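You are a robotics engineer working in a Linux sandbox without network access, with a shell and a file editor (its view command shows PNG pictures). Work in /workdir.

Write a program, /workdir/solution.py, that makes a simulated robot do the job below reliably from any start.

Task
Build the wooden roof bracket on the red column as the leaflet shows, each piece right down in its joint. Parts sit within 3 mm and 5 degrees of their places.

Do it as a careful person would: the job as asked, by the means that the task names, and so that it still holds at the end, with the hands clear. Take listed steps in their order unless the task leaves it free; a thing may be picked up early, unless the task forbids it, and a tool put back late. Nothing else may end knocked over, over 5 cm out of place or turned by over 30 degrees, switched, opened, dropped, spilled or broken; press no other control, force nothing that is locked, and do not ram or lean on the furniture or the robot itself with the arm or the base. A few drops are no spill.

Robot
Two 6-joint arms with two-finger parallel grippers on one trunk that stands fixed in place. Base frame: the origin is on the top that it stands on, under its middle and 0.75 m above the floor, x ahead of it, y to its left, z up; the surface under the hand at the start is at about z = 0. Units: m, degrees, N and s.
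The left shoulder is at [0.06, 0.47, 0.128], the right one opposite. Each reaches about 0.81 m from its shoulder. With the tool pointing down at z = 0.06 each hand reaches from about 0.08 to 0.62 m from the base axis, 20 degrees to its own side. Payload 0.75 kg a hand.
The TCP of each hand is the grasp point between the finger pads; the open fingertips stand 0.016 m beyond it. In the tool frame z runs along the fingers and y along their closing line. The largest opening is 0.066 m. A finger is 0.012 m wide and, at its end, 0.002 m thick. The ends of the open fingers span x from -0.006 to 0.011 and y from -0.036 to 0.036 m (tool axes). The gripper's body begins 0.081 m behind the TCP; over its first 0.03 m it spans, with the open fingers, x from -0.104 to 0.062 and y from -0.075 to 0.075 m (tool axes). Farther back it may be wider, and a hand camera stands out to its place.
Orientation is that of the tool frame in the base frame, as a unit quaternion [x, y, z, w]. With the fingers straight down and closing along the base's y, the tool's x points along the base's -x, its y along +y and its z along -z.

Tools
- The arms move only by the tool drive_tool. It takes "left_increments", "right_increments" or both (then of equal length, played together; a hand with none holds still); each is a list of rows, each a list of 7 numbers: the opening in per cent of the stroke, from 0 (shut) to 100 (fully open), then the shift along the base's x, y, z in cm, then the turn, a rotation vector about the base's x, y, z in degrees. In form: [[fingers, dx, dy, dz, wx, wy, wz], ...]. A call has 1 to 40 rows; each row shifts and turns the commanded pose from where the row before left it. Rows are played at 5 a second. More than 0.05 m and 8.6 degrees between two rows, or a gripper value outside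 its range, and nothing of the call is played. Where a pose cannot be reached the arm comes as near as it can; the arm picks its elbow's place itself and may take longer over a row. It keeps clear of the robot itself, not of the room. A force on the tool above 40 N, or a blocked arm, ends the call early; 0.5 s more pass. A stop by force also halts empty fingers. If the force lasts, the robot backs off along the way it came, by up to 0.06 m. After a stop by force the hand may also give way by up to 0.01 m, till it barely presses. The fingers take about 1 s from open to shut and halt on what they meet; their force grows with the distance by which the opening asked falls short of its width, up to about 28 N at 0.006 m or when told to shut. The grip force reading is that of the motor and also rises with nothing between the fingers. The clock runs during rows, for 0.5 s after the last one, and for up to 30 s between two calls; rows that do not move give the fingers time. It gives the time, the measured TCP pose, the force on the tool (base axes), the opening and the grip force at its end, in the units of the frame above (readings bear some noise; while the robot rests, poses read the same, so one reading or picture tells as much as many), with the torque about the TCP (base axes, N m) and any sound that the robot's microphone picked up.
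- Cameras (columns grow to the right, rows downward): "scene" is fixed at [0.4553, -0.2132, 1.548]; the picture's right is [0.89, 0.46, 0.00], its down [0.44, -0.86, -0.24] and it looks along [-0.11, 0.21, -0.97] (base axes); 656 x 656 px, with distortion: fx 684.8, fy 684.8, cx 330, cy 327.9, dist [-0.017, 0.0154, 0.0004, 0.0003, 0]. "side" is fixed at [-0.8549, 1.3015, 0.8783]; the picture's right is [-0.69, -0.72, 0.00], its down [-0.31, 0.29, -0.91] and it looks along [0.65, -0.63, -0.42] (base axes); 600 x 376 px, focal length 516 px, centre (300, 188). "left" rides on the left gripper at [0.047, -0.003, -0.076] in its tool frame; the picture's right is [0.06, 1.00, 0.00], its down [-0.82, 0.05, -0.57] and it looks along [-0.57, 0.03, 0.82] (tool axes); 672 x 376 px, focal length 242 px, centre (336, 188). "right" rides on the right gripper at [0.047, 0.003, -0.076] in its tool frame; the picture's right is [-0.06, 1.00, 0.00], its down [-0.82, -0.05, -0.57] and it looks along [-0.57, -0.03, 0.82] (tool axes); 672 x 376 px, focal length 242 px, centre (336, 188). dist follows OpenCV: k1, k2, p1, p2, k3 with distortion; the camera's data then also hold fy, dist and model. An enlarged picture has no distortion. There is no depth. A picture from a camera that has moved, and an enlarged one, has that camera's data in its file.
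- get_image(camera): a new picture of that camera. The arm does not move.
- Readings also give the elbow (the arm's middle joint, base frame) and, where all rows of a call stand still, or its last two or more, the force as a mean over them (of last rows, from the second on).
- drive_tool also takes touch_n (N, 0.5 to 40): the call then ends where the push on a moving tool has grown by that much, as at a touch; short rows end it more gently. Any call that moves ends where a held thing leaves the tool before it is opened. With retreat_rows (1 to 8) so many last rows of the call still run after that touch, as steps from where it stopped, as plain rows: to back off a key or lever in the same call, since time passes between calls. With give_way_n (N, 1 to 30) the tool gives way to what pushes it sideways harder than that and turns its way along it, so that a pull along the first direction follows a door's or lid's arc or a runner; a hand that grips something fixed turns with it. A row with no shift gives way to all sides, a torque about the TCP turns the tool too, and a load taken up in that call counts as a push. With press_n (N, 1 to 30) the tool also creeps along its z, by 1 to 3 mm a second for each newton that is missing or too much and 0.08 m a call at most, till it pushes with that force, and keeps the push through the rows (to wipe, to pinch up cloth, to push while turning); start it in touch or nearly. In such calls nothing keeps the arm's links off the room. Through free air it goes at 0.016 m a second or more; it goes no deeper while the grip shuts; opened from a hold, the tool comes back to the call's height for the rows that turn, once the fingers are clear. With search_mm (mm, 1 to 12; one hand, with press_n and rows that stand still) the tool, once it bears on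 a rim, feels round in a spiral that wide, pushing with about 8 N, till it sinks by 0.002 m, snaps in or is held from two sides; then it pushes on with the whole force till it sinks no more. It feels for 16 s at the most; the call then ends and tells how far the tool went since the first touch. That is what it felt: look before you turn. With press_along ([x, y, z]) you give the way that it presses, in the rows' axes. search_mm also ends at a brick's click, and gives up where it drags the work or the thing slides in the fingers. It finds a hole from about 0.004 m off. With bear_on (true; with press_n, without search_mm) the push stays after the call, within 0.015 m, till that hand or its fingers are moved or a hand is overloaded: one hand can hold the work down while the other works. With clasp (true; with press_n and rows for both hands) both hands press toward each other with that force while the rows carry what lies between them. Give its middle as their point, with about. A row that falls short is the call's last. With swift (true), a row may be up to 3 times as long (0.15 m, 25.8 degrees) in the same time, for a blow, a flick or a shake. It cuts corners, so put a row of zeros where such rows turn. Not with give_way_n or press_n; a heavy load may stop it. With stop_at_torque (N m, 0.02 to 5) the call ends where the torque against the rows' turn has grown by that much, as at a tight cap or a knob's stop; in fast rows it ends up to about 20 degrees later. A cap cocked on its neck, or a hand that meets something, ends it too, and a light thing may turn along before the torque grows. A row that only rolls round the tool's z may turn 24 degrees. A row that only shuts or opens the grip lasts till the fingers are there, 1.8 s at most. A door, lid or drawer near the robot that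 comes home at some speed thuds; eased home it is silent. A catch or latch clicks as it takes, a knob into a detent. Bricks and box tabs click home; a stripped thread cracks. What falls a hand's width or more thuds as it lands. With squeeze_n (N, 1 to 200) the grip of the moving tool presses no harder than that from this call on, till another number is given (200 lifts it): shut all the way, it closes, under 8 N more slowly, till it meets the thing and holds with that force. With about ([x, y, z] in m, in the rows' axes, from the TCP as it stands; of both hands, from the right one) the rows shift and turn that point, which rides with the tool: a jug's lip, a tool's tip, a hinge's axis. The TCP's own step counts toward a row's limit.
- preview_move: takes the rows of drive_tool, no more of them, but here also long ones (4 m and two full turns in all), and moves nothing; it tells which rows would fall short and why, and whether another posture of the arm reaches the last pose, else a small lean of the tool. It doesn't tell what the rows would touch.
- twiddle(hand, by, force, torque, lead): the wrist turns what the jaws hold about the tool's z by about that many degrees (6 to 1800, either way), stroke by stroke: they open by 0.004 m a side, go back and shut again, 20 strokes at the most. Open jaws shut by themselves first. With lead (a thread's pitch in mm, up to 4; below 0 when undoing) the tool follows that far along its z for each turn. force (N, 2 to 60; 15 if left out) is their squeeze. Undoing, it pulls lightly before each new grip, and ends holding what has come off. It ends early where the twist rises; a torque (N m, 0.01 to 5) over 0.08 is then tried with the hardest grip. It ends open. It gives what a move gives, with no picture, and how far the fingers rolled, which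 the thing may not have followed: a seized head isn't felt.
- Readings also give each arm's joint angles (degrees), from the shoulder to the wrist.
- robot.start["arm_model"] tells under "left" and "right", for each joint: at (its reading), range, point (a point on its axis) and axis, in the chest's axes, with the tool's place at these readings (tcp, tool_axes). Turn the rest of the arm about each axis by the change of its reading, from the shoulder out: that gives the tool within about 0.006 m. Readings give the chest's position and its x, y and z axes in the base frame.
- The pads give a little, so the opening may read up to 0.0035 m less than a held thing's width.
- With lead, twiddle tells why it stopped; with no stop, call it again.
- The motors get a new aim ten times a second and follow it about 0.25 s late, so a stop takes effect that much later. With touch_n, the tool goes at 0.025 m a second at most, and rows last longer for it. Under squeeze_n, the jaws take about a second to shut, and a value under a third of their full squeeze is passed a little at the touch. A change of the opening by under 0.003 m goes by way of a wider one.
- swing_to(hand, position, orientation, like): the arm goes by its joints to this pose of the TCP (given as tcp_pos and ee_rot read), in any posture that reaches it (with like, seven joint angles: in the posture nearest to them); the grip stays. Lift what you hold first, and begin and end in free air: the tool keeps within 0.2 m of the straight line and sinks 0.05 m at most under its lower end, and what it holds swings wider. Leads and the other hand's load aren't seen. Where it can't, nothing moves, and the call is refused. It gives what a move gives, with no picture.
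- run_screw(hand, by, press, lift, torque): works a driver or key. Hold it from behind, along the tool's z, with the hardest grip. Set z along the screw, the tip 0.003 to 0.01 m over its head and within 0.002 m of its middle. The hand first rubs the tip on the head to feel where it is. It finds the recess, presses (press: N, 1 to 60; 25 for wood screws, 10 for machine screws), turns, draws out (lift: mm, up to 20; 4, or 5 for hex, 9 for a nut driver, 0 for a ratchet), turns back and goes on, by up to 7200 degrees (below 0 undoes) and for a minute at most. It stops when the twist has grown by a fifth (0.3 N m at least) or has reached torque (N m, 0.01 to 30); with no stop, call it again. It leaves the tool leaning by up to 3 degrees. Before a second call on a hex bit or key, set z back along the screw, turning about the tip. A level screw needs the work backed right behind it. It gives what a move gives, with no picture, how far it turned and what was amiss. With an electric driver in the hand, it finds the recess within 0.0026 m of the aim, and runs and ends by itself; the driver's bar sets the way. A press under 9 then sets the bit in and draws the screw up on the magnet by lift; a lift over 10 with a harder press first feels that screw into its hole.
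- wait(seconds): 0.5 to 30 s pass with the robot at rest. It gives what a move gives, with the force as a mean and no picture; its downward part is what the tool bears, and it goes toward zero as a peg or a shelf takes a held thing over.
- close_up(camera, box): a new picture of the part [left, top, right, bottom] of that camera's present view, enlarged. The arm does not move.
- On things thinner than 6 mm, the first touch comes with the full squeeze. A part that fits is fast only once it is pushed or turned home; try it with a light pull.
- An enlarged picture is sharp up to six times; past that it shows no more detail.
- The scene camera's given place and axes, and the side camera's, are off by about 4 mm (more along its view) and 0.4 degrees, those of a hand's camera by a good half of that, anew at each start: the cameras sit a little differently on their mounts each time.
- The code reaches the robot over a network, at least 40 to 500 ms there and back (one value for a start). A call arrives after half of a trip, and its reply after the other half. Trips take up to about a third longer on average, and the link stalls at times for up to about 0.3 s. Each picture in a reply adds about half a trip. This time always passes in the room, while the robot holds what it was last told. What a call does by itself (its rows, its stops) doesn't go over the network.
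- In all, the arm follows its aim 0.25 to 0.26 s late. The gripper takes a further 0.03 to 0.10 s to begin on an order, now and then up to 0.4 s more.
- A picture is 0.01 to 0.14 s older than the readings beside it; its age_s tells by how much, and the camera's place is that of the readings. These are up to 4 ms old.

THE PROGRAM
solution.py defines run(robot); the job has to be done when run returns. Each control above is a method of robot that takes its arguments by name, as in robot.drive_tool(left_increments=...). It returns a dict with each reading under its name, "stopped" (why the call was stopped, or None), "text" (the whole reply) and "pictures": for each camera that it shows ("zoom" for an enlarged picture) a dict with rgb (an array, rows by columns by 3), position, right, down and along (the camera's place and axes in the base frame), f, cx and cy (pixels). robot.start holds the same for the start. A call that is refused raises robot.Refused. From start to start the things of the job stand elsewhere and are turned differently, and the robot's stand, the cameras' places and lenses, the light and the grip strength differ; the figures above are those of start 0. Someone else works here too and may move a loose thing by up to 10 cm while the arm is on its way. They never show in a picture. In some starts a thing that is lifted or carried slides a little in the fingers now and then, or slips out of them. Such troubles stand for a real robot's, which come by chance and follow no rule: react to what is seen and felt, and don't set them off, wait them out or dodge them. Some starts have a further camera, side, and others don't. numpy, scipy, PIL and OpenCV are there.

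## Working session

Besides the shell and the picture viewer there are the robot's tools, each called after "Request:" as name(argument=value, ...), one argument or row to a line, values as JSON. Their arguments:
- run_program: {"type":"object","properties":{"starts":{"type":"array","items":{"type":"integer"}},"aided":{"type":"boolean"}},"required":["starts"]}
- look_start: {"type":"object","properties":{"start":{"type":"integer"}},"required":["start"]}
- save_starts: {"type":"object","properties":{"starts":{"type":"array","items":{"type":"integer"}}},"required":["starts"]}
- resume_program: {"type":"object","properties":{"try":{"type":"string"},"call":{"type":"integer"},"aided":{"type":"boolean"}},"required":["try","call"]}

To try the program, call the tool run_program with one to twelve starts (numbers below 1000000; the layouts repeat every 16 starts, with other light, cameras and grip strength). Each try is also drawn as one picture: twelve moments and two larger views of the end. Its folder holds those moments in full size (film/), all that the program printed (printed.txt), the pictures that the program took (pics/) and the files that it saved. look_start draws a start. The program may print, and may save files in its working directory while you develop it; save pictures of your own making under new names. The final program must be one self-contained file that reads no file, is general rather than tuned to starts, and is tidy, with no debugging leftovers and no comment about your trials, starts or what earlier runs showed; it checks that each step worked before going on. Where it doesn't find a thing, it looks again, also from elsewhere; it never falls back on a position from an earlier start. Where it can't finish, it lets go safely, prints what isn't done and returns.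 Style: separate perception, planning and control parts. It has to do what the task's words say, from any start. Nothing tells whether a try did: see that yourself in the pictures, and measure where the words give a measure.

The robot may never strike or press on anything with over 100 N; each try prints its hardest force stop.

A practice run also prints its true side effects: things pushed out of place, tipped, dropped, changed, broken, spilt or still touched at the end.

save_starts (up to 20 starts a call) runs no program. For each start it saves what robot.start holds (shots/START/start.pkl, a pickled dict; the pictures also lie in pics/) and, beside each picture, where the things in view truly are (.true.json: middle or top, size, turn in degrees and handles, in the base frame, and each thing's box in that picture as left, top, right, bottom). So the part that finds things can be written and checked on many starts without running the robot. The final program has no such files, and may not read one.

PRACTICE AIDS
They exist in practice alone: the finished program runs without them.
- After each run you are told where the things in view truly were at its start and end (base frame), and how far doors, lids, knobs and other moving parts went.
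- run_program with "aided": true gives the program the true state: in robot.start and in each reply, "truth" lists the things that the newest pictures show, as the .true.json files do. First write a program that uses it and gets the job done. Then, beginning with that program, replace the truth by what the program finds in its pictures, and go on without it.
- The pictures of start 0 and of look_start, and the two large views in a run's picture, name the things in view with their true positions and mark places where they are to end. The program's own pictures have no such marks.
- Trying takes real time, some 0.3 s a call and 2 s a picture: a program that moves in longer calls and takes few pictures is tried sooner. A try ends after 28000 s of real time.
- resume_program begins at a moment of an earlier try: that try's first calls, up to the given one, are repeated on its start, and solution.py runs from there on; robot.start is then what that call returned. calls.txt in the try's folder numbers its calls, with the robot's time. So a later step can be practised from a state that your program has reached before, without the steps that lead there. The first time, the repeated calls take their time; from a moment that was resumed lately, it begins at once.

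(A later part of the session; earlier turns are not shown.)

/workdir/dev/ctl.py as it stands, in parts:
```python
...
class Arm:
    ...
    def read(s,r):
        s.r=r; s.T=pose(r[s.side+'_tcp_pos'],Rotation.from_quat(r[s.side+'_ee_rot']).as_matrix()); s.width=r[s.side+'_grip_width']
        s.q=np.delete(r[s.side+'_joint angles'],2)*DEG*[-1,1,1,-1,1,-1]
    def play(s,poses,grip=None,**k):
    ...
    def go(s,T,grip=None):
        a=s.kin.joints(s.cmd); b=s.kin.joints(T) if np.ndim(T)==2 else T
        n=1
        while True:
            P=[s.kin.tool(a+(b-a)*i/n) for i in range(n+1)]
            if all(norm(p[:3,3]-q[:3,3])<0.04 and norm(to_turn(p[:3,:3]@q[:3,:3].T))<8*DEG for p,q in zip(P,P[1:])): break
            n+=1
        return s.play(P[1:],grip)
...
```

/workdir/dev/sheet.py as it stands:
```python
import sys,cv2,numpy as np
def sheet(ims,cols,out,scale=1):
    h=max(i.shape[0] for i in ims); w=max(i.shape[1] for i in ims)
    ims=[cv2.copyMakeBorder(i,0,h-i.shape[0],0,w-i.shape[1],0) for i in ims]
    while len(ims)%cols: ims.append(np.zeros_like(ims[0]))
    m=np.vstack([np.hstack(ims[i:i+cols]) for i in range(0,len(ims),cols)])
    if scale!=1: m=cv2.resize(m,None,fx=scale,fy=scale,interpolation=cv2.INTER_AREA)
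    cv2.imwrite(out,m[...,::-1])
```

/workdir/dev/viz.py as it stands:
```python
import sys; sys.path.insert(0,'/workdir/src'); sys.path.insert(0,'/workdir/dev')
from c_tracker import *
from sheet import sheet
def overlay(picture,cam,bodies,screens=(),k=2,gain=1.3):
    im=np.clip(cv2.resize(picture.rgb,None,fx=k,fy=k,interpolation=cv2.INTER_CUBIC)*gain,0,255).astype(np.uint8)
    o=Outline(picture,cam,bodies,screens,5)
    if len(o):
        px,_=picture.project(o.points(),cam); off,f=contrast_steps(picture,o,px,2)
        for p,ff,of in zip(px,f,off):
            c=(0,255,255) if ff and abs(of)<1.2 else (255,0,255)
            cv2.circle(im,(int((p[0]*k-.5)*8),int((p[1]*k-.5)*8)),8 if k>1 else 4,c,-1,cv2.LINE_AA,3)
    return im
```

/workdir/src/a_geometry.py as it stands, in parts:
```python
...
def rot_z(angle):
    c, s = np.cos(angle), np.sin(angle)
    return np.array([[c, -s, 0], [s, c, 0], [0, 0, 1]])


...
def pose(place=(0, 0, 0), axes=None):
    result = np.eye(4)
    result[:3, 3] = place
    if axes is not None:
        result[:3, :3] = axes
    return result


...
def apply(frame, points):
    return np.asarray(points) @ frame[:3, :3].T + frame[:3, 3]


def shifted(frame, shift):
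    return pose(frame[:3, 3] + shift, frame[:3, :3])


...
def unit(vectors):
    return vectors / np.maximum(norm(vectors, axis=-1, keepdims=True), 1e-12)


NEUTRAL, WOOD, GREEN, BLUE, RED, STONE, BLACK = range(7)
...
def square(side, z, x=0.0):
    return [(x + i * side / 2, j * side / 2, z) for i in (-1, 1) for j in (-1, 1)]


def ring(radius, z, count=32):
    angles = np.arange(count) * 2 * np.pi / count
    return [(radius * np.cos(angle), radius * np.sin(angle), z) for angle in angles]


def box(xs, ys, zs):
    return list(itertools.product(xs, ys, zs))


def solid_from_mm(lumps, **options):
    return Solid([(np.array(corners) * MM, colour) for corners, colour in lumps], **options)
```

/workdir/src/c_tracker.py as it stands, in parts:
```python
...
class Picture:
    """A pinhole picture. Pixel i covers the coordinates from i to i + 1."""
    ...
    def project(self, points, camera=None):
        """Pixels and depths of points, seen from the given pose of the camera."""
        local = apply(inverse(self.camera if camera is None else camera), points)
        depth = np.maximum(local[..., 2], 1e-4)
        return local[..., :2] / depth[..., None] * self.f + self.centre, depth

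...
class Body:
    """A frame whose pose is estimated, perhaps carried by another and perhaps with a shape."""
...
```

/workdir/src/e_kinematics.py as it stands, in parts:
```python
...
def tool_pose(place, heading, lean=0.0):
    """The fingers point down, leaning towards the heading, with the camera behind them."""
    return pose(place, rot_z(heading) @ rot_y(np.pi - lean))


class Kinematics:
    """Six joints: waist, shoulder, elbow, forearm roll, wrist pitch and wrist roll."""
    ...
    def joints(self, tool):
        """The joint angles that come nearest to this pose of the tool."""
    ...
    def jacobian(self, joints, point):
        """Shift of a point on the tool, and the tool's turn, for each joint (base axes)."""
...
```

Request:
run_program(
  starts=[0],
  aided=true,
)

```text
start 0: the program ran to its end; ended at 215 s after 250 calls; force stops 0; side effects: none; picture: runs/014_start0/film.png
truly, at the start (base frame, m): model column middle [0.341, 0.118, 0.047], turned -89.0 degrees; large block middle [0.597, -0.267, 0.017], turned -62.0 degrees; short green arm middle [0.337, 0.46, 0.018], turned 171.0 degrees; short blue arm middle [0.463, 0.146, 0.014], turned 93.0 degrees; small block middle [0.446, -0.214, 0.014], turned -179.0 degrees; small block middle [0.175, -0.175, 0.01], turned -100.0 degrees; small block middle [0.24, -0.269, 0.014], turned 109.0 degrees; small block middle [0.275, -0.002, 0.01], turned -119.0 degrees; long green arm middle [0.338, 0.36, 0.018], turned -1.0 degrees; long blue arm middle [0.411, 0.62, 0.014], turned 179.0 degrees; small block middle [0.065, -0.271, 0.01], turned -74.0 degrees; small block middle [0.362, -0.116, 0.014], turned 115.0 degrees; small block middle [0.166, 0.131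, 0.01], turned 30.0 degrees; small block middle [0.324, -0.384, 0.01], turned -44.0 degrees; green beam middle [0.336, 0.268, 0.015], turned -1.0 degrees; blue beam middle [0.339, 0.406, 0.015], turned -1.0 degrees
truly, at the end (base frame, m): model column middle [0.279, 0.15, 0.047], turned -87.0 degrees; large block middle [0.597, -0.267, 0.017], turned -62.0 degrees; short green arm middle [0.337, 0.46, 0.018], turned 171.0 degrees; short blue arm middle [0.463, 0.146, 0.014], turned 93.0 degrees; small block middle [0.446, -0.214, 0.014], turned -179.0 degrees; small block middle [0.175, -0.175, 0.01], turned -100.0 degrees; small block middle [0.24, -0.269, 0.014], turned 109.0 degrees; small block middle [0.275, -0.002, 0.01], turned -119.0 degrees; long green arm middle [0.338, 0.36, 0.018], turned -1.0 degrees; long blue arm middle [0.411, 0.62, 0.014], turned 179.0 degrees; small block middle [0.065, -0.271, 0.01], turned -74.0 degrees; small block middle [0.362, -0.116, 0.014], turned 115.0 degrees; small block middle [0.166, 0.131, 0.01], turned 30.0 degrees; small block middle [0.324, -0.384, 0.01], turned -44.0 degrees; green beam middle [0.336, 0.268, 0.015], turned -1.0 degrees; blue beam middle [0.339, 0.406, 0.015], turned -1.0 degrees
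```

```bash
cd /workdir; cat runs/013_start0/res.txt
```

```text
cat: runs/013_start0/res.txt: No such file or directory
```

```bash
cd /workdir; cat runs/014_start0/res.txt; cat > /tmp/an.py <<'EOF'
import sys; sys.path.insert(0,'/workdir/dev')
from viz import *
import pickle
P=pickle.load(open('runs/014_start0/pics.pkl','rb'))
sheet([np.clip((p[0]['rgb']/255.)**0.55*300,0,255).astype(np.uint8) for p in P],2,'/tmp/a.png')
EOF
python3 /tmp/an.py
```

```text
[-19.10  -7.80  82.10   0.10 106.40 -19.00] [-19.14  -7.80  82.17   0.14 106.28 -19.10]
settle left (0.3, 0.2, 0.17) 8
[[ 1.75  0.44 -2.52 -0.09  0.13 -0.20  0.10 -0.42  0.21 -0.13 -0.13  0.14]
 [ 0.85  0.04  2.88 -0.64 -0.35  0.39  0.10  0.42  0.21 -0.05 -0.13  0.14]
 [-0.75 -0.66  3.18 -0.83 -0.09 -0.08  0.05 -0.93  0.09  0.13 -0.24 -0.14]
 [ 0.25  0.24  2.98 -0.51 -0.26 -0.20  0.04 -1.00  0.09 -0.13 -0.31 -0.06]
 [-0.35  0.64  2.18 -0.38 -0.17 -0.20  0.05 -0.97 -0.21  0.21 -0.38  0.18]
 [ 0.25  0.24  1.78 -0.53 -0.37  0.14  0.04 -1.04  0.01  0.05  0.13  0.14]
 [ 0.55 -0.06  1.58 -0.64 -0.35  0.25  0.04 -1.11  0.01  0.21 -0.05  0.06]
 [-0.25 -0.76 -0.02 -0.70  0.01 -0.20  0.04 -0.42  0.01  0.13 -0.29 -0.14]
 [ 0.35  0.04 -0.12 -0.36 -0.05 -0.08  0.04 -0.18  0.01 -0.13 -0.26  0.22]]
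 descent [ 0.00  0.30 -0.30 -1.60 -0.33  0.24 -5.00 -0.10  0.45 -7.40 -0.39  0.47]
settle left (0.3, 0.2, 0.17) 3
 descent [-1.10  0.31  0.10 -3.80  0.09 -0.05 -6.90  0.44  0.43 -9.80  0.70  0.80]
settle left (0.3, 0.2, 0.17) 9
 descent [-0.50  0.16  0.04 -1.40  0.20 -0.48 -5.30  0.30 -0.54 -6.10  0.74 -0.97]
settle left (0.3, 0.2, 0.17) 2
 descent [ -3.60  -0.16   0.00  -3.90  -0.09   0.03  -8.60  -0.43   0.53 -10.60  -0.28   0.60]
settle left (0.3, 0.2, 0.17) 7
 descent [ -1.10   0.91  -0.70  -3.80   0.70  -0.55  -6.90   0.75  -0.37 -10.20   0.48  -0.37]
settle left (0.33, 0.02, 0.19) 14
[[ 0.44 -0.87 -1.73 -0.14 -0.39 -0.16 -0.11 -0.05  0.21  0.08 -0.13 -0.12]
 [-0.76 -0.27  0.77 -0.07 -0.14  0.23 -0.04  0.60  0.21  0.13 -0.13  0.14]
 [ 0.54  0.13  1.77  0.06 -0.48 -0.03 -0.04 -0.60  0.09 -0.13 -0.15 -0.14]
 [-0.36 -0.27  1.67 -0.14 -0.37 -0.01 -0.04 -0.67  0.09  0.13 -0.22 -0.06]
 [-0.56  0.33  0.27  0.06 -0.21 -0.01 -0.04 -0.74 -0.21 -0.23 -0.39 -0.06]
 [ 1.24 -0.17  0.97 -0.04 -0.69 -0.02 -0.04 -0.18 -0.19 -0.13  0.13 -0.06]
 [ 0.24 -1.77  0.07 -0.44 -0.50 -0.17 -0.04 -0.18 -0.21  0.13  0.13 -0.06]
 [-0.76  0.23 -0.73 -0.06 -0.16  0.08 -0.04 -0.18 -0.09 -0.29 -0.13  0.14]
 [ 1.14  0.83  2.17  0.23 -0.51  0.55 -0.04 -0.18  0.21 -0.13 -0.13  0.14]
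 [ 0.14 -1.17  2.17 -0.29 -0.45 -0.17 -0.04 -0.62  0.09  0.13  0.13 -0.14]
 [-0.66 -0.27 -0.63 -0.05 -0.16 -0.02 -0.04 -0.18 -0.21 -0.34 -0.05  0.20]
 [-0.66 -0.17 -0.73 -0.05 -0.16 -0.02 -0.04 -0.18  0.01 -0.41 -0.05  0.06]
 [-0.96  0.63  1.17  0.15 -0.01 -0.02 -0.04 -0.18  0.21 -0.48 -0.13  0.06]
 [ 1.44 -1.07  1.57 -0.29 -0.69 -0.04 -0.04 -0.56  0.19 -0.13  0.13  0.06]
 [-0.06  0.23  0.17  0.01 -0.32 -0.00 -0.04 -0.18 -0.30  0.13 -0.13  0.06]]
 descent [-0.80  0.65 -0.72 -5.00  0.71 -0.30 -5.30  0.79 -0.57 -8.80  0.79 -0.82]
settle left (0.33, 0.02, 0.19) 6
 descent [ -2.90   0.23  -0.42  -4.10   1.47   0.20  -6.70   1.42   0.25 -10.10   1.33   0.19]
settle left (0.33, 0.02, 0.19) 9
 descent [ 0.20  0.61 -0.52 -0.20  0.69 -0.58 -1.60  0.31 -0.44 -5.10  0.20 -0.29]
settle left (0.33, 0.02, 0.19) 14
 descent [ 0.20  1.11  0.58  0.50  1.03  0.85 -0.30  1.08  0.83 -1.70  1.40  0.08]
settle left (0.33, 0.02, 0.19) 1
 descent [ 0.40 -0.28 -0.64 -3.30 -0.40 -0.65 -6.70 -0.30 -0.60 -7.20 -0.13 -0.95]
settle right (0.28, 0.1, 0.18) 14
[[ 0.68 -0.47  5.69  0.85  0.08 -0.39 -0.21 -0.39  0.21  0.13 -0.13 -0.14]
 [-0.82  0.03  7.79  0.85  0.26  0.29 -0.04 -0.88  0.21  0.13 -0.13 -0.14]
 [-0.92 -0.27  7.59  0.58  0.25  0.35 -0.04 -0.97 -0.01  0.35 -0.13 -0.14]
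 [-0.82 -0.27  6.79  0.58  0.25  0.35 -0.04 -1.07 -0.11  0.42 -0.05 -0.38]
 [-0.72 -0.17  6.59  0.58  0.25  0.35 -0.04 -1.04 -0.09  0.49 -0.05 -0.45]
 [-0.72 -0.07  6.29  0.58  0.25  0.35 -0.04 -1.11  0.01  0.54 -0.15 -0.52]
 [ 0.98  0.03  6.89  0.75 -0.16 -0.03 -0.04 -1.18  0.01 -0.13  0.13  0.14]
 [ 0.18 -0.77  1.99  0.36  0.06  0.01 -0.04 -1.25 -0.21 -0.48  0.13  0.06]
 [-0.12 -0.77  1.29  0.30  0.19 -0.03 -0.04 -1.32 -0.09 -0.54  0.26  0.06]
 [-0.22 -0.67  0.79  0.26  0.29 -0.02 -0.04 -1.29 -0.09 -0.05  0.33  0.06]
 [-0.02 -0.77  0.59  0.26  0.29 -0.02 -0.04 -1.36 -0.19 -0.05  0.40  0.06]
 [ 0.38 -0.67  0.29  0.19  0.10  0.09 -0.04 -1.33 -0.09 -0.13  0.47  0.06]
 [ 0.58 -0.17  0.69  0.26  0.01 -0.02 -0.04 -0.18 -0.09 -0.27  0.44  0.06]
 [ 1.08 -0.07  1.59  0.41 -0.04 -0.01 -0.04 -0.18 -0.19 -0.34  0.05  0.06]
 [ 0.08 -0.47  0.99  0.42  0.21  0.04 -0.04 -0.18 -0.35  0.13  0.05  0.06]]
 descent [ -0.80   0.38   0.23  -4.40  -0.21   0.53  -7.00  -0.48   0.11 -10.70  -0.28  -1.00]
settle right (0.28, 0.1, 0.18) 12
 descent [ -0.20   0.49   0.48  -2.70   0.43   0.27  -4.40   0.58  -0.17 -11.00   0.40  -1.53]
settle right (0.28, 0.1, 0.18) 16
 descent [ 0.00 -0.20 -0.50  0.10 -0.20 -0.39 -0.30 -0.01  0.38 -3.10  0.02 -0.25]
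settle right (0.28, 0.1, 0.18) 11
 descent [ 0.10  0.00  0.11 -1.70 -0.34  0.07 -3.70 -0.19 -0.68 -3.80 -0.09 -0.69]
settle right (0.28, 0.1, 0.18) 19
 descent [ -1.70   0.16   0.17  -7.50   0.42  -0.37  -9.60   0.37  -0.53 -10.60   0.85   0.50]
```

View /tmp/a.png

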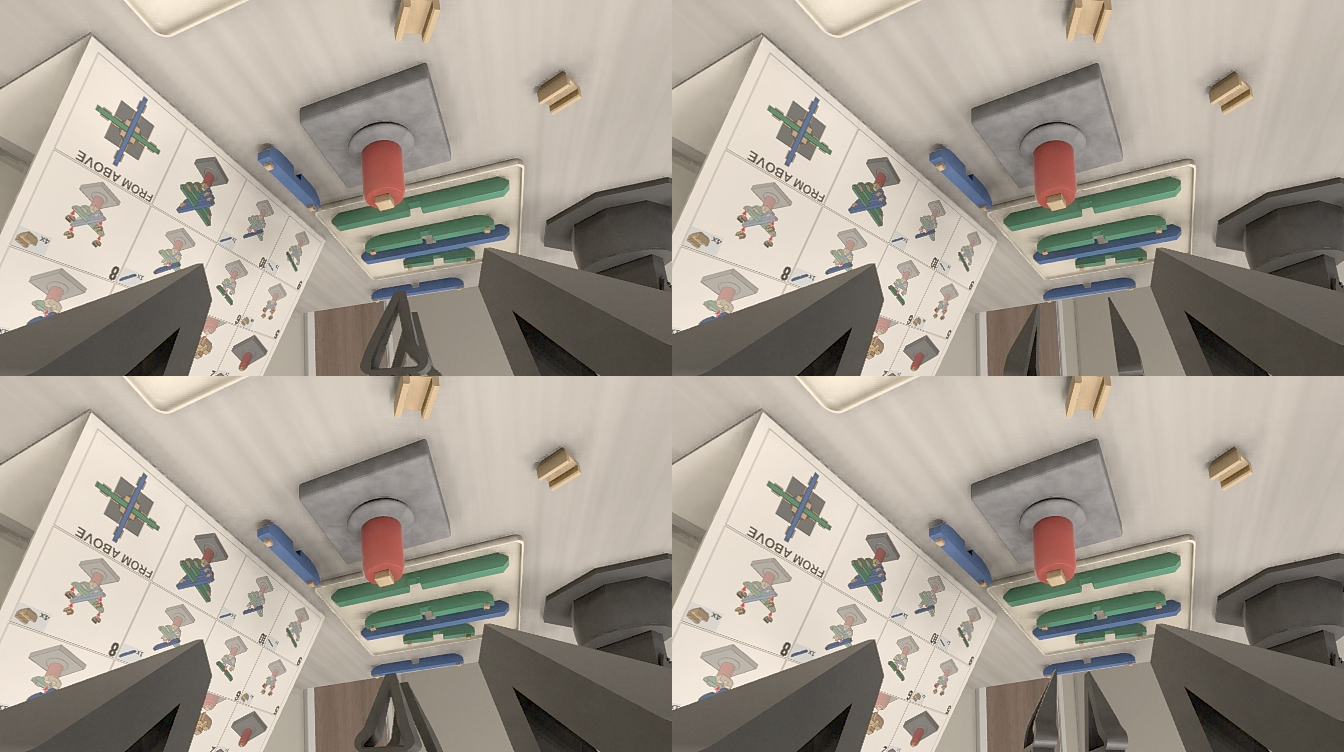

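```bash
cd /workdir; cat > solution.py <<'EOF'
import sys; sys.path.insert(0,'/workdir/dev')
from ctl import *
def run(robot):
    L=Arm(robot,'left'); R=Arm(robot,'right'); pics=[]
    R.go(tool_pose((0.22,-0.15,0.36),65*DEG,72*DEG))
    for yaw,g in ((-25,100),(-115,100),(-170,45),(65,45)):
        L.go(tool_pose((0.33,0.1,0.2),yaw*DEG),g); L.play([L.cmd]*3)
        p=robot.close_up(camera='right',box=[150,0,522,208])['pictures']['zoom']; pics.append((p,L.T,L.width,L.q))
    pickle.dump(pics,open('pics.pkl','wb'))
    R.go(tool_pose((0.3,-0.4,0.3),0))
    L.go(tool_pose((0.33,0.1,0.2),-50*DEG,10*DEG)); q0=L.kin.joints(L.cmd); out={}
    for j,st in ((0,.05),(4,.07),(1,.15)):
        rec=[]
        for k in list(range(0,12))+list(range(12,-12,-1))+list(range(-12,8)):
            q=q0.copy(); q[j]+=k*st*DEG; L.go(q); rec.append((k*st,L.T.copy(),L.q.copy()))
        out[j]=rec; L.go(q0)
    pickle.dump((q0,out),open('out.pkl','wb'))
EOF
```

```text
(no output)
```

Request:
run_program(
  starts=[7],
  aided=true,
)

```text
start 7: the program ran to its end; ended at 176 s after 186 calls; force stops 0; side effects: none; picture: runs/015_start7/film.png
truly, at the start (base frame, m): model column middle [0.242, 0.166, 0.047], turned -63.0 degrees; large block middle [0.23, -0.082, 0.021], turned 173.0 degrees; short green arm middle [0.305, 0.514, 0.018], turned 0.0 degrees; short blue arm middle [0.305, 0.376, 0.018], turned 0.0 degrees; small block middle [0.11, -0.054, 0.01], turned -116.0 degrees; small block middle [0.121, -0.13, 0.01], turned 154.0 degrees; small block middle [0.338, -0.067, 0.014], turned -15.0 degrees; small block middle [0.136, 0.025, 0.01], turned -134.0 degrees; long green arm middle [0.289, 0.415, 0.018], turned -1.0 degrees; long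 blue arm middle [0.179, 0.682, 0.014], turned -167.0 degrees; small block middle [0.221, 0.032, 0.01], turned -24.0 degrees; small block middle [0.328, -0.335, 0.01], turned -112.0 degrees; small block middle [0.288, -0.242, 0.014], turned 134.0 degrees; small block middle [0.196, -0.189, 0.014], turned 102.0 degrees; green beam middle [0.305, 0.33, 0.015], turned 0.0 degrees; blue beam middle [0.305, 0.468, 0.015], turned 0.0 degrees
truly, at the end (base frame, m): model column middle [0.242, 0.166, 0.047], turned -63.0 degrees; large block middle [0.23, -0.082, 0.021], turned 173.0 degrees; short green arm middle [0.305, 0.514, 0.018], turned 0.0 degrees; short blue arm middle [0.305, 0.376, 0.018], turned 0.0 degrees; small block middle [0.11, -0.054, 0.01], turned -116.0 degrees; small block middle [0.121, -0.13, 0.01], turned 154.0 degrees; small block middle [0.338, -0.067, 0.014], turned -15.0 degrees; small block middle [0.136, 0.025, 0.01], turned -134.0 degrees; long green arm middle [0.289, 0.415, 0.018], turned -1.0 degrees; long blue arm middle [0.179, 0.682, 0.014], turned -167.0 degrees; small block middle [0.221, 0.032, 0.01], turned -24.0 degrees; small block middle [0.328, -0.335, 0.01], turned -112.0 degrees; small block middle [0.288, -0.242, 0.014], turned 134.0 degrees; small block middle [0.196, -0.189, 0.014], turned 102.0 degrees; green beam middle [0.305, 0.33, 0.015], turned 0.0 degrees; blue beam middle [0.305, 0.468, 0.015], turned 0.0 degrees
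```

```bash
cd /workdir; cat > /tmp/an.py <<'EOF'
import sys; sys.path.insert(0,'/workdir/dev')
from viz import *
from ctl import *
np.set_printoptions(precision=2,suppress=True,floatmode='fixed',linewidth=400)
P=pickle.load(open('runs/015_start7/pics.pkl','rb'))
sheet([np.clip((p[0]['rgb']/255.)**0.55*300,0,255).astype(np.uint8) for p in P],2,'/tmp/a.png')
K=Kinematics(pickle.load(open('shots/7/start.pkl','rb')),'left')
q0,out=pickle.load(open('runs/015_start7/out.pkl','rb'))
for j,rec in out.items():
    print('joint',j); T0=rec[0][1]; J=K.jacobian(q0,T0[:3,3])[:3,j]
    print(' '.join('%.2f:%.2f/%.1f'%(c,(T[:3,3]-T0[:3,3])@J/(J@J)/DEG,norm(np.cross(T[:3,3]-T0[:3,3],unit(J)))/MM) for c,T,q in rec))
    Q=np.array([q-rec[0][2] for c,T,q in rec])/DEG
    for r in Q.T: print(' '.join('%d'%round(x*10) for x in r))
EOF
python3 /tmp/an.py
```

```text
joint 0
0.00:0.00/0.0 0.05:-0.03/0.1 0.10:-0.03/0.2 0.15:-0.02/0.4 0.20:-0.02/0.5 0.25:0.01/0.9 0.30:0.04/1.0 0.35:0.06/1.2 0.40:0.08/1.3 0.45:0.22/1.3 0.50:0.24/1.4 0.55:0.36/1.4 0.60:0.36/1.6 0.55:0.38/1.7 0.50:0.38/1.9 0.45:0.38/1.9 0.40:0.38/2.1 0.35:0.38/2.2 0.30:0.38/2.3 0.25:0.22/2.7 0.20:0.22/2.9 0.15:0.22/3.0 0.10:0.09/3.3 0.05:0.08/3.4 0.00:-0.07/3.6 -0.05:-0.07/3.7 -0.10:-0.12/3.8 -0.15:-0.13/3.9 -0.20:-0.13/4.0 -0.25:-0.20/4.0 -0.30:-0.22/4.0 -0.35:-0.25/4.1 -0.40:-0.25/4.2 -0.45:-0.41/4.3 -0.50:-0.48/4.4 -0.55:-0.48/4.4 -0.60:-0.49/4.4 -0.55:-0.49/4.5 -0.50:-0.49/4.5 -0.45:-0.48/4.6 -0.40:-0.46/4.7 -0.35:-0.46/4.7 -0.30:-0.46/4.8 -0.25:-0.47/4.8 -0.20:-0.47/4.9 -0.15:-0.47/5.0 -0.10:-0.46/5.1 -0.05:-0.34/5.0 0.00:-0.33/5.0 0.05:-0.30/5.1 0.10:-0.29/5.2 0.15:-0.29/5.2 0.20:-0.11/5.4 0.25:-0.05/5.4 0.30:0.10/5.6 0.35:0.11/5.6
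0 0 0 0 0 0 1 1 1 3 3 4 4 4 4 4 4 4 4 3 3 3 1 1 0 0 -1 -1 -1 -1 -1 -1 -1 -3 -4 -4 -4 -4 -4 -4 -4 -4 -4 -4 -4 -4 -4 -2 -2 -2 -2 -2 -1 0 1 1
0 0 -1 -1 -1 -2 -2 -2 -2 -3 -3 -3 -3 -3 -3 -4 -4 -4 -4 -4 -4 -4 -4 -4 -4 -5 -5 -5 -5 -5 -5 -5 -5 -5 -6 -6 -6 -6 -6 -6 -6 -6 -6 -7 -7 -7 -7 -7 -7 -7 -7 -7 -7 -7 -7 -7
0 1 1 1 1 1 1 2 2 2 2 2 2 2 2 2 2 2 2 2 2 1 1 1 1 1 1 1 1 1 1 1 1 1 1 1 1 1 1 1 1 1 2 2 2 1 1 1 1 1 1 1 1 1 1 1
0 -1 -1 -1 -1 -1 -1 -1 -1 -1 -1 -2 -2 -2 -2 -2 -2 -2 -2 -2 -2 -2 -2 -2 -2 -1 -1 -1 -1 -3 -3 -3 -3 -3 -3 -3 -3 -3 -3 -3 -3 -3 -2 -2 -2 -2 -2 -2 -2 -1 -1 -1 -1 -1 -1 -1
0 -1 -1 -1 -1 -1 -1 -1 -1 -1 -1 -1 -1 -1 0 0 0 0 0 1 1 1 2 2 2 2 2 3 3 3 3 2 2 2 2 2 2 2 2 2 2 2 2 2 2 2 2 2 2 2 2 2 2 2 2 2
0 1 1 1 1 2 2 3 3 2 2 2 2 2 2 2 2 1 1 2 2 2 2 2 2 2 1 1 1 3 3 3 3 3 3 3 3 3 3 3 3 3 3 3 3 3 3 4 4 1 1 1 1 1 1 1
joint 4
0.00:0.00/0.0 0.07:-0.07/1.4 0.14:-0.07/1.4 0.21:-0.07/1.4 0.28:-0.02/1.4 0.35:0.01/1.4 0.42:0.02/1.4 0.49:0.49/1.2 0.56:0.49/1.2 0.63:0.58/1.2 0.70:0.58/1.3 0.77:0.56/1.2 0.84:0.56/1.2 0.77:0.56/1.2 0.70:0.60/1.2 0.63:0.60/1.2 0.56:0.60/1.2 0.49:0.57/1.3 0.42:0.57/1.5 0.35:0.53/1.5 0.28:0.17/1.8 0.21:0.18/1.8 0.14:0.19/1.9 0.07:0.19/1.9 0.00:0.19/1.9 -0.07:0.19/1.9 -0.14:0.17/2.0 -0.21:-0.17/2.1 -0.28:-0.19/2.1 -0.35:-0.20/2.0 -0.42:-0.27/2.0 -0.49:-0.27/2.0 -0.56:-0.27/2.0 -0.63:-0.79/2.3 -0.70:-0.79/2.4 -0.77:-0.89/2.3 -0.84:-0.86/2.2 -0.77:-0.86/2.2 -0.70:-0.86/2.2 -0.63:-0.81/2.2 -0.56:-0.79/2.1 -0.49:-0.44/2.1 -0.42:-0.41/2.1 -0.35:-0.39/2.0 -0.28:-0.32/2.1 -0.21:0.00/2.8 -0.14:-0.13/2.2 -0.07:-0.16/2.2 0.00:-0.18/2.2 0.07:-0.16/2.1 0.14:0.31/2.3 0.21:0.30/2.3 0.28:0.27/2.4 0.35:0.26/2.4 0.42:0.26/2.4 0.49:0.26/2.4
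0 -2 -2 -2 -2 -2 -2 -2 -2 -2 -2 -2 -2 -2 -2 -2 -2 -2 -2 -2 -2 -2 -2 -2 -2 -2 -2 -2 -2 -2 -2 -2 -2 -2 -2 -2 -2 -2 -2 -2 -2 -2 -2 -2 -2 -2 -2 -2 -2 -2 -2 -2 -2 -2 -2 -2
0 0 0 0 -1 -1 -1 -1 -1 -1 -1 -1 -1 -1 -1 -1 -1 -1 -1 -1 -1 -1 -1 -1 -1 -1 -1 -1 -1 -1 -1 -1 -1 -1 -1 -1 -1 -1 -1 -1 -2 -2 -2 -2 -2 -2 -2 -2 -2 -2 -2 -2 -2 -2 -2 -2
0 0 0 0 0 1 1 1 0 0 0 0 0 0 0 0 0 0 -1 -1 -1 -1 0 0 0 0 0 0 0 -1 -1 0 0 0 0 0 0 0 1 1 1 4 4 4 5 5 2 2 2 2 1 1 0 0 0 0
0 0 0 0 0 0 0 0 0 0 0 0 0 0 0 0 0 0 0 0 0 0 0 -1 -1 -1 -1 -1 -1 -1 -1 -1 -1 -1 -2 -1 -1 -1 -1 -1 -1 -1 -1 -1 0 -2 -2 -2 -2 -2 -2 -2 -2 -2 -1 -1
0 0 0 0 0 0 0 5 5 7 7 7 7 7 7 7 7 7 7 7 4 4 3 3 3 3 3 -1 -1 -1 -1 -2 -2 -7 -7 -8 -9 -9 -9 -9 -9 -9 -9 -9 -9 -6 -4 -4 -4 -4 3 3 3 3 3 3
0 -2 -2 -2 -2 -2 -2 -2 -2 -2 -2 -2 -2 -2 -2 -2 -2 -2 -2 -2 -2 -2 -2 -2 -2 -2 -2 -2 -2 -2 -2 -2 -2 -2 -2 -2 -2 -2 -2 -2 -2 -2 -2 -2 -2 -2 -2 -2 -2 -2 -2 -2 -2 -2 -2 -2
joint 1
0.00:0.00/0.0 0.15:-0.01/0.2 0.30:-0.02/0.4 0.45:0.02/1.8 0.60:0.16/1.7 0.75:0.17/1.9 0.90:0.50/1.4 1.05:0.58/1.3 1.20:0.65/1.4 1.35:0.80/1.4 1.50:1.05/1.2 1.65:1.11/1.3 1.80:1.41/1.9 1.65:1.42/1.9 1.50:1.44/1.6 1.35:1.43/1.6 1.20:1.43/1.6 1.05:1.43/1.7 0.90:1.41/1.6 0.75:1.27/1.1 0.60:1.26/0.8 0.45:1.33/1.0 0.30:1.32/1.0 0.15:1.29/0.8 0.00:0.91/0.9 -0.15:0.88/1.1 -0.30:0.69/1.4 -0.45:0.66/1.4 -0.60:0.34/1.4 -0.75:0.29/1.5 -0.90:-0.04/1.5 -1.05:-0.06/1.7 -1.20:-0.09/1.5 -1.35:-0.63/2.3 -1.50:-0.77/2.0 -1.65:-0.79/1.6 -1.80:-0.80/1.5 -1.65:-0.84/1.5 -1.50:-0.86/1.5 -1.35:-0.86/2.0 -1.20:-0.70/1.8 -1.05:-0.69/1.7 -0.90:-0.71/1.7 -0.75:-0.70/0.9 -0.60:-0.71/1.0 -0.45:-0.71/1.4 -0.30:-0.61/1.2 -0.15:-0.61/1.2 0.00:-0.41/1.1 0.15:-0.36/1.2 0.30:-0.19/1.3 0.45:0.01/1.5 0.60:0.28/1.7 0.75:0.28/1.7 0.90:0.53/1.7 1.05:0.66/1.2
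0 0 0 0 0 1 1 1 1 1 1 1 1 1 2 2 2 2 2 1 0 0 0 0 0 1 1 1 1 1 1 1 1 1 0 0 0 0 0 0 0 0 0 0 0 0 0 0 0 0 0 0 1 1 1 1
0 0 0 0 2 2 4 5 5 7 9 10 13 13 13 13 13 13 13 13 13 13 13 12 9 8 8 8 5 4 1 1 0 -5 -7 -7 -7 -7 -8 -8 -8 -8 -8 -8 -8 -8 -7 -6 -5 -4 -3 0 2 2 5 6
0 -1 -1 -1 -1 -1 2 1 1 2 2 2 1 2 2 2 2 1 1 -1 -1 1 1 1 1 1 -3 -3 -3 -3 -3 -3 -3 -2 -1 -2 -2 -2 -2 -1 1 2 2 1 1 1 1 1 1 1 1 1 1 1 0 0
0 0 0 0 0 0 2 0 0 0 -2 -2 2 2 0 0 0 0 0 1 0 1 1 1 1 0 0 0 0 0 -1 0 0 2 2 2 2 2 2 2 2 3 3 2 1 1 2 2 2 2 2 0 -1 -1 2 2
0 0 0 -4 -4 -4 -5 -5 -5 -5 -5 -5 -5 -5 -5 -5 -5 -5 -3 -2 -2 -4 -4 -3 -3 -3 0 0 0 0 -1 -1 0 -3 -4 -2 0 0 0 -3 -6 -5 -5 -4 -4 -5 -4 -4 -4 -4 -4 -5 -5 -5 -3 -3
0 0 0 0 0 0 3 3 3 3 3 3 2 2 2 2 2 2 2 1 1 1 1 1 1 1 1 1 1 1 1 1 1 1 0 0 0 0 0 0 0 0 0 0 0 0 0 0 0 0 0 0 1 1 2 1
```

View /tmp/a.png

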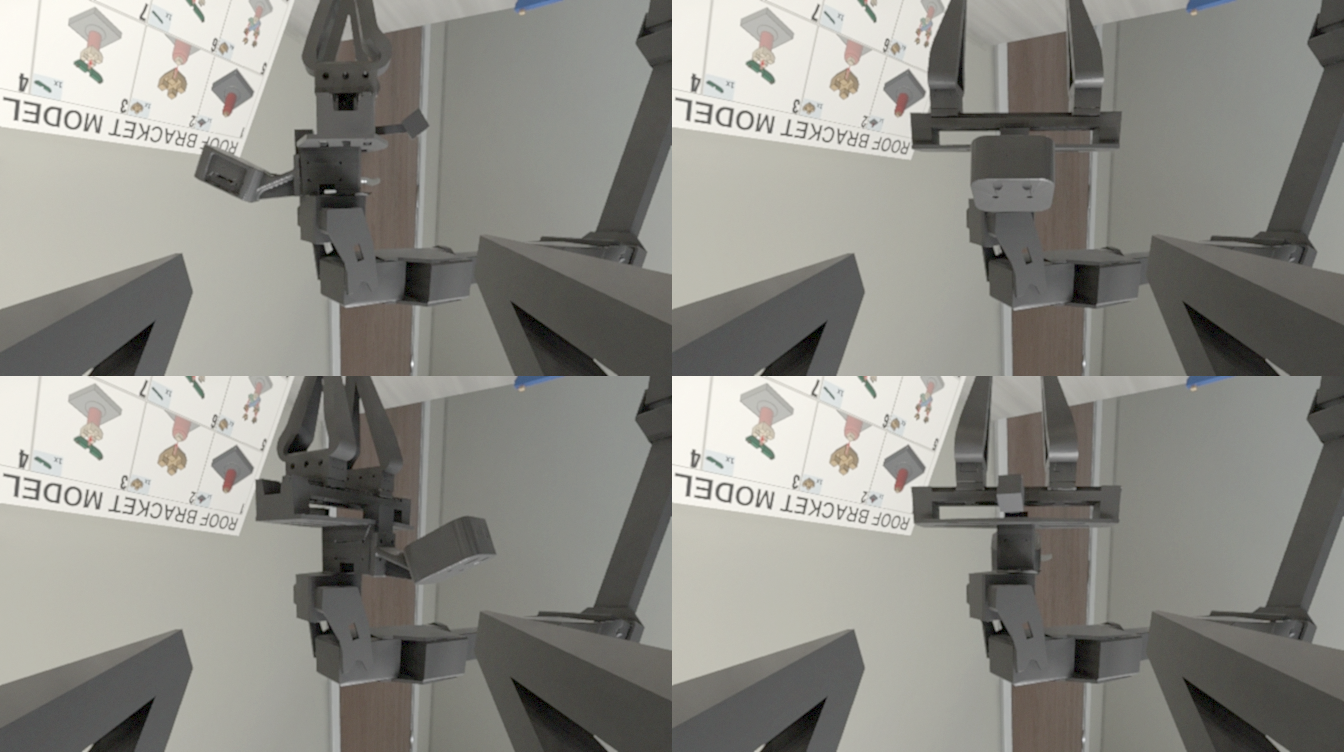

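```bash
cd /workdir; cat > src/b_parts.py <<'EOF'
from a_geometry import *

# ---------------------------------------------------------------------------------------------
# The pieces, in millimetres: origin in the middle of the underside, x along the slot or the bar
# ---------------------------------------------------------------------------------------------

HALF_SLOT, CHAMFER = 8.4, 1.35


def peg(side, low, high, x=0.0):
    return square(side, low, x) + square(side, high - 1.25, x) + square(side - 2.5, high, x), WOOD


def small_block():
    lumps = [(square(21, 0) + square(28, 8) + square(28, 12), WOOD)]
    for y in (-1, 1):
        lumps.append((box((-14, 14), (y * HALF_SLOT, y * 14), (12, 20 - CHAMFER))
                      + box((-14, 14), (y * (HALF_SLOT + CHAMFER), y * 14), [20]), WOOD))
    return solid_from_mm(lumps)


def large_block():
    lumps = [(square(42, 0) + square(56, 14) + square(56, 21), WOOD)]
    wide, narrow = np.array([HALF_SLOT, 28]), np.array([HALF_SLOT + CHAMFER, 28])
    for x, y in itertools.product((-1, 1), repeat=2):
        lumps.append((box(x * wide, y * wide, (21, 33 - CHAMFER)) + box(x * narrow, y * narrow, [33]), WOOD))
    return solid_from_mm(lumps)


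def bar(colour, half, pegs):
    """A green bar is notched from above, a blue one from below."""
    if pegs:
        profile = [(half - 26, 0), (half - 15, 2), (half - 6, 6.5), (half, 13), (half, 22)]
    else:
        profile = [(half - 12, 0), (half, 9), (half, 14), (half - 8, 22)]
    if colour == GREEN:
        profile += [(HALF_SLOT, 0), (HALF_SLOT, 22 - CHAMFER), (HALF_SLOT + CHAMFER, 22)]
    else:
        profile += [(HALF_SLOT + CHAMFER, 0), (HALF_SLOT, CHAMFER), (HALF_SLOT, 22)]
    sides = (-7.95, 7.95)
    lumps = [([(end * x, y, z) for x, z in profile for y in sides], colour) for end in (-1, 1)]
    lumps.append((box((-HALF_SLOT, HALF_SLOT), sides, (0, 11) if colour == GREEN else (11, 22)), colour))
    return solid_from_mm(lumps + [peg(8, 22, 28, end * (half - 11)) for end in (-1, 1) if pegs])


def column():
    return solid_from_mm([(square(128.6, 0) + square(128.6, 19.3), STONE),
                          (ring(35.3, 19.3) + ring(35.3, 26) + ring(24, 31.7), STONE),
                          (ring(22, 32) + ring(22, 79.2) + ring(19.45, 85), RED), peg(16, 85, 94)])


# ---------------------------------------------------------------------------------------------
# The hand, in millimetres and the tool's axes; a finger's origin is on its pad
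# ---------------------------------------------------------------------------------------------

def finger_tip(side):
    return box((-1.3, 8.6), (0, side * 1.7), [15.2]) + box((-11.8, 14.6), (side * 2.8, side * 15), [-14.8])


def finger(side):
    root = box((-11.8, 14.6), (0, side * 15), [-14.8]) + box((-24, 24), (0, side * 22), (-38, -52))
    return solid_from_mm([(finger_tip(side), BLACK), (root, BLACK),
                          (box((-19, 19), (0, side * 20), (-52, -76)), BLACK)], spacing=None)


def palm():
    return solid_from_mm([(box((-26, 26), (-66, 66), (-74, -102)), BLACK),
                          (box((20, 63), (-13, 13), (-68, -92)), BLACK),
                          (box((-106, -92), (-25, 25), (-92, -122)) + box((-68, -25), (-25, 25), (-112, -142)), BLACK),
                          (box((-36, 36), (-30, 30), (-102, -228)), BLACK)], spacing=None)
EOF
cat > /tmp/an.py <<'EOF'
import sys; sys.path.insert(0,'/workdir/dev')
from viz import *
from ctl import *
from b_parts import *
P=pickle.load(open('runs/015_start7/pics.pkl','rb')); ims=[]
for d,T,w,q in P:
    pic=Picture(d,np.zeros(2)); im=np.clip((pic.rgb/255.)**0.55*300,0,255).astype(np.uint8)
    tips=[Body(pose((0,s*w/2,0)),solid_from_mm([(finger_tip(s),BLACK)])) for s in(-1,1)]
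    k=1.5; im=cv2.resize(im,None,fx=k,fy=k)
    T=shifted(T,[0.002,0,-0.003])
    for S,L in [(finger(s),pose((0,s*w/2,0))) for s in (-1,1)]+[(palm(),np.eye(4))]:
        for l in S.lumps:
            px=pic.project(apply(T@L,l))[0]*k; cv2.polylines(im,[cv2.convexHull(px.astype(np.int32))],True,(255,0,0),1,cv2.LINE_AA)
    ims.append(im[:500,250:800])
sheet(ims,2,'/tmp/a.png')
EOF
python3 /tmp/an.py
```

```text
(no output)
```

View /tmp/a.png

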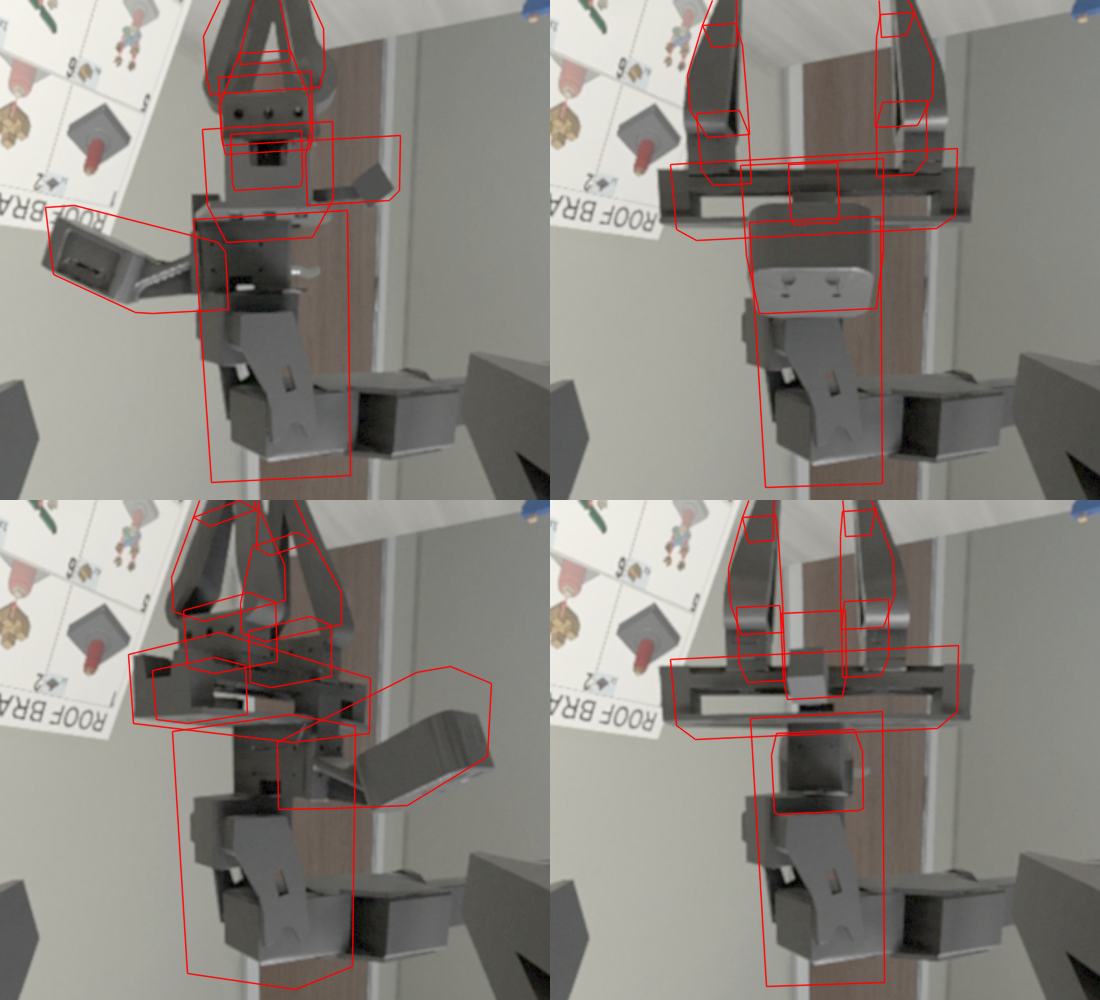

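```bash
cd /workdir; python3 - <<'EOF'
import re
s=open('src/b_parts.py').read()
s=s.replace("box((-24, 24), (0, side * 22), (-38, -52))","box((-23, 28), (0, side * 22), (-40, -54))").replace("box((-19, 19), (0, side * 20), (-52, -76))","box((-19, 21), (0, side * 22), (-54, -80))")
s=s.replace("box((-26, 26), (-66, 66), (-74, -102))","box((-28, 28), (-75, 75), (-79, -108))").replace("(-68, -92)), BLACK","(-70, -100)), BLACK")
s=s.replace("box((-106, -92), (-25, 25), (-92, -122)) + box((-68, -25), (-25, 25), (-112, -142))","box((-107, -92), (-25, 25), (-98, -128)) + box((-74, -25), (-25, 25), (-112, -146))").replace("box((-36, 36), (-30, 30), (-102, -228))","box((-38, 38), (-36, 36), (-108, -228))")
open('src/b_parts.py','w').write(s)
EOF
cat > solution.py <<'EOF'
import sys; sys.path.insert(0,'/workdir/dev')
from ctl import *
def run(robot):
    L=Arm(robot,'left'); R=Arm(robot,'right'); out={}
    for A,s in ((L,1),(R,-1)):
        h=s*100*DEG; A.go(tool_pose(A.kin.shoulder*[1,1,0]+rot_z(h)@[0.3,0,0.24],h))
    out['full']=robot.get_image(camera='scene')['pictures']['scene']
    out['zoom1']=robot.close_up(camera='scene',box=[0,0,656,656])['pictures']['zoom']
    pic=Picture(out['full']); out['tiles']=[]; t=time.time()
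    px=pic.project(np.array(box((-0.06,0.7),(-0.6,0.8),(0,))))[0]
    area=np.zeros((656,656),np.uint8); cv2.fillConvexPoly(area,cv2.convexHull(px.astype(np.int32)),1)
    for i in range(3):
        for j in range(3):
            b=[i*214,j*214,i*214+228,j*214+228]
            if area[b[1]:b[3],b[0]:b[2]].any(): out['tiles'].append((b,robot.close_up(camera='scene',box=b)['pictures']['zoom']))
    print(time.time()-t)
    out['left']=robot.get_image(camera='left')['pictures']['left']
    pickle.dump(out,open('out.pkl','wb'))
EOF
```

```text
(no output)
```

Request:
run_program(
  starts=[23,24],
  aided=true,
)

```text
start 23: the program ran to its end; ended at 11 s after 12 calls; force stops 0; side effects: none; picture: runs/016_start23/film.png
truly, at the start (base frame, m): model column middle [0.242, 0.166, 0.047], turned -63.0 degrees; large block middle [0.23, -0.082, 0.021], turned 173.0 degrees; short green arm middle [0.305, 0.514, 0.018], turned 0.0 degrees; short blue arm middle [0.305, 0.376, 0.018], turned 0.0 degrees; small block middle [0.11, -0.054, 0.01], turned -116.0 degrees; small block middle [0.121, -0.13, 0.01], turned 154.0 degrees; small block middle [0.338, -0.067, 0.014], turned -15.0 degrees; small block middle [0.136, 0.025, 0.01], turned -134.0 degrees; long green arm middle [0.289, 0.415, 0.018], turned -1.0 degrees; long blue arm middle [0.179, 0.682, 0.014], turned -167.0 degrees; small block middle [0.221, 0.032, 0.01], turned -24.0 degrees; small block middle [0.328, -0.335, 0.01], turned -112.0 degrees; small block middle [0.288, -0.242, 0.014], turned 134.0 degrees; small block middle [0.196, -0.189, 0.014], turned 102.0 degrees; green beam middle [0.305, 0.33, 0.015], turned 0.0 degrees; blue beam middle [0.305, 0.468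, 0.015], turned 0.0 degrees
truly, at the end (base frame, m): model column middle [0.242, 0.166, 0.047], turned -63.0 degrees; large block middle [0.23, -0.082, 0.021], turned 173.0 degrees; short green arm middle [0.305, 0.514, 0.018], turned 0.0 degrees; short blue arm middle [0.305, 0.376, 0.018], turned 0.0 degrees; small block middle [0.11, -0.054, 0.01], turned -116.0 degrees; small block middle [0.121, -0.13, 0.01], turned 154.0 degrees; small block middle [0.338, -0.067, 0.014], turned -15.0 degrees; small block middle [0.136, 0.025, 0.01], turned -134.0 degrees; long green arm middle [0.289, 0.415, 0.018], turned -1.0 degrees; long blue arm middle [0.179, 0.682, 0.014], turned -167.0 degrees; small block middle [0.221, 0.032, 0.01], turned -24.0 degrees; small block middle [0.328, -0.335, 0.01], turned -112.0 degrees; small block middle [0.288, -0.242, 0.014], turned 134.0 degrees; small block middle [0.196, -0.189, 0.014], turned 102.0 degrees; green beam middle [0.305, 0.33, 0.015], turned 0.0 degrees; blue beam middle [0.305, 0.468, 0.015], turned 0.0 degrees
9.324323892593384

start 24: the program ran to its end; ended at 11 s after 14 calls; force stops 0; side effects: none; picture: runs/016_start24/film.png
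truly, at the start (base frame, m): model column middle [0.327, 0.171, 0.047], turned -51.0 degrees; large block middle [0.319, -0.129, 0.021], turned -89.0 degrees; short green arm middle [0.353, 0.548, 0.018], turned 147.0 degrees; short blue arm middle [0.305, 0.376, 0.018], turned 0.0 degrees; small block middle [0.298, -0.34, 0.01], turned 4.0 degrees; small block middle [0.338, 0.037, 0.01], turned -88.0 degrees; small block middle [0.219, -0.052, 0.014], turned -137.0 degrees; small block middle [0.385, -0.311, 0.01], turned 117.0 degrees; long green arm middle [0.305, 0.422, 0.018], turned 0.0 degrees; long blue arm middle [0.305, 0.677, 0.014], turned -166.0 degrees; small block middle [0.047, -0.083, 0.01], turned 156.0 degrees; small block middle [0.248, -0.244, 0.014], turned 88.0 degrees; small block middle [0.09, -0.277, 0.01], turned -31.0 degrees; small block middle [0.017, 0.089, 0.01], turned -13.0 degrees; green beam middle [0.305, 0.33, 0.015], turned 0.0 degrees; blue beam middle [0.305, 0.468, 0.015], turned 0.0 degrees
truly, at the end (base frame, m): model column middle [0.327, 0.171, 0.047], turned -51.0 degrees; large block middle [0.319, -0.129, 0.021], turned -89.0 degrees; short green arm middle [0.353, 0.548, 0.018], turned 147.0 degrees; short blue arm middle [0.305, 0.376, 0.018], turned 0.0 degrees; small block middle [0.298, -0.34, 0.01], turned 4.0 degrees; small block middle [0.338, 0.037, 0.01], turned -88.0 degrees; small block middle [0.219, -0.052, 0.014], turned -137.0 degrees; small block middle [0.385, -0.311, 0.01], turned 117.0 degrees; long green arm middle [0.305, 0.422, 0.018], turned 0.0 degrees; long blue arm middle [0.305, 0.677, 0.014], turned -166.0 degrees; small block middle [0.047, -0.083, 0.01], turned 156.0 degrees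; small block middle [0.248, -0.244, 0.014], turned 88.0 degrees; small block middle [0.09, -0.277, 0.01], turned -31.0 degrees; small block middle [0.017, 0.089, 0.01], turned -13.0 degrees; green beam middle [0.305, 0.33, 0.015], turned 0.0 degrees; blue beam middle [0.305, 0.468, 0.015], turned 0.0 degrees
11.055376291275024
```

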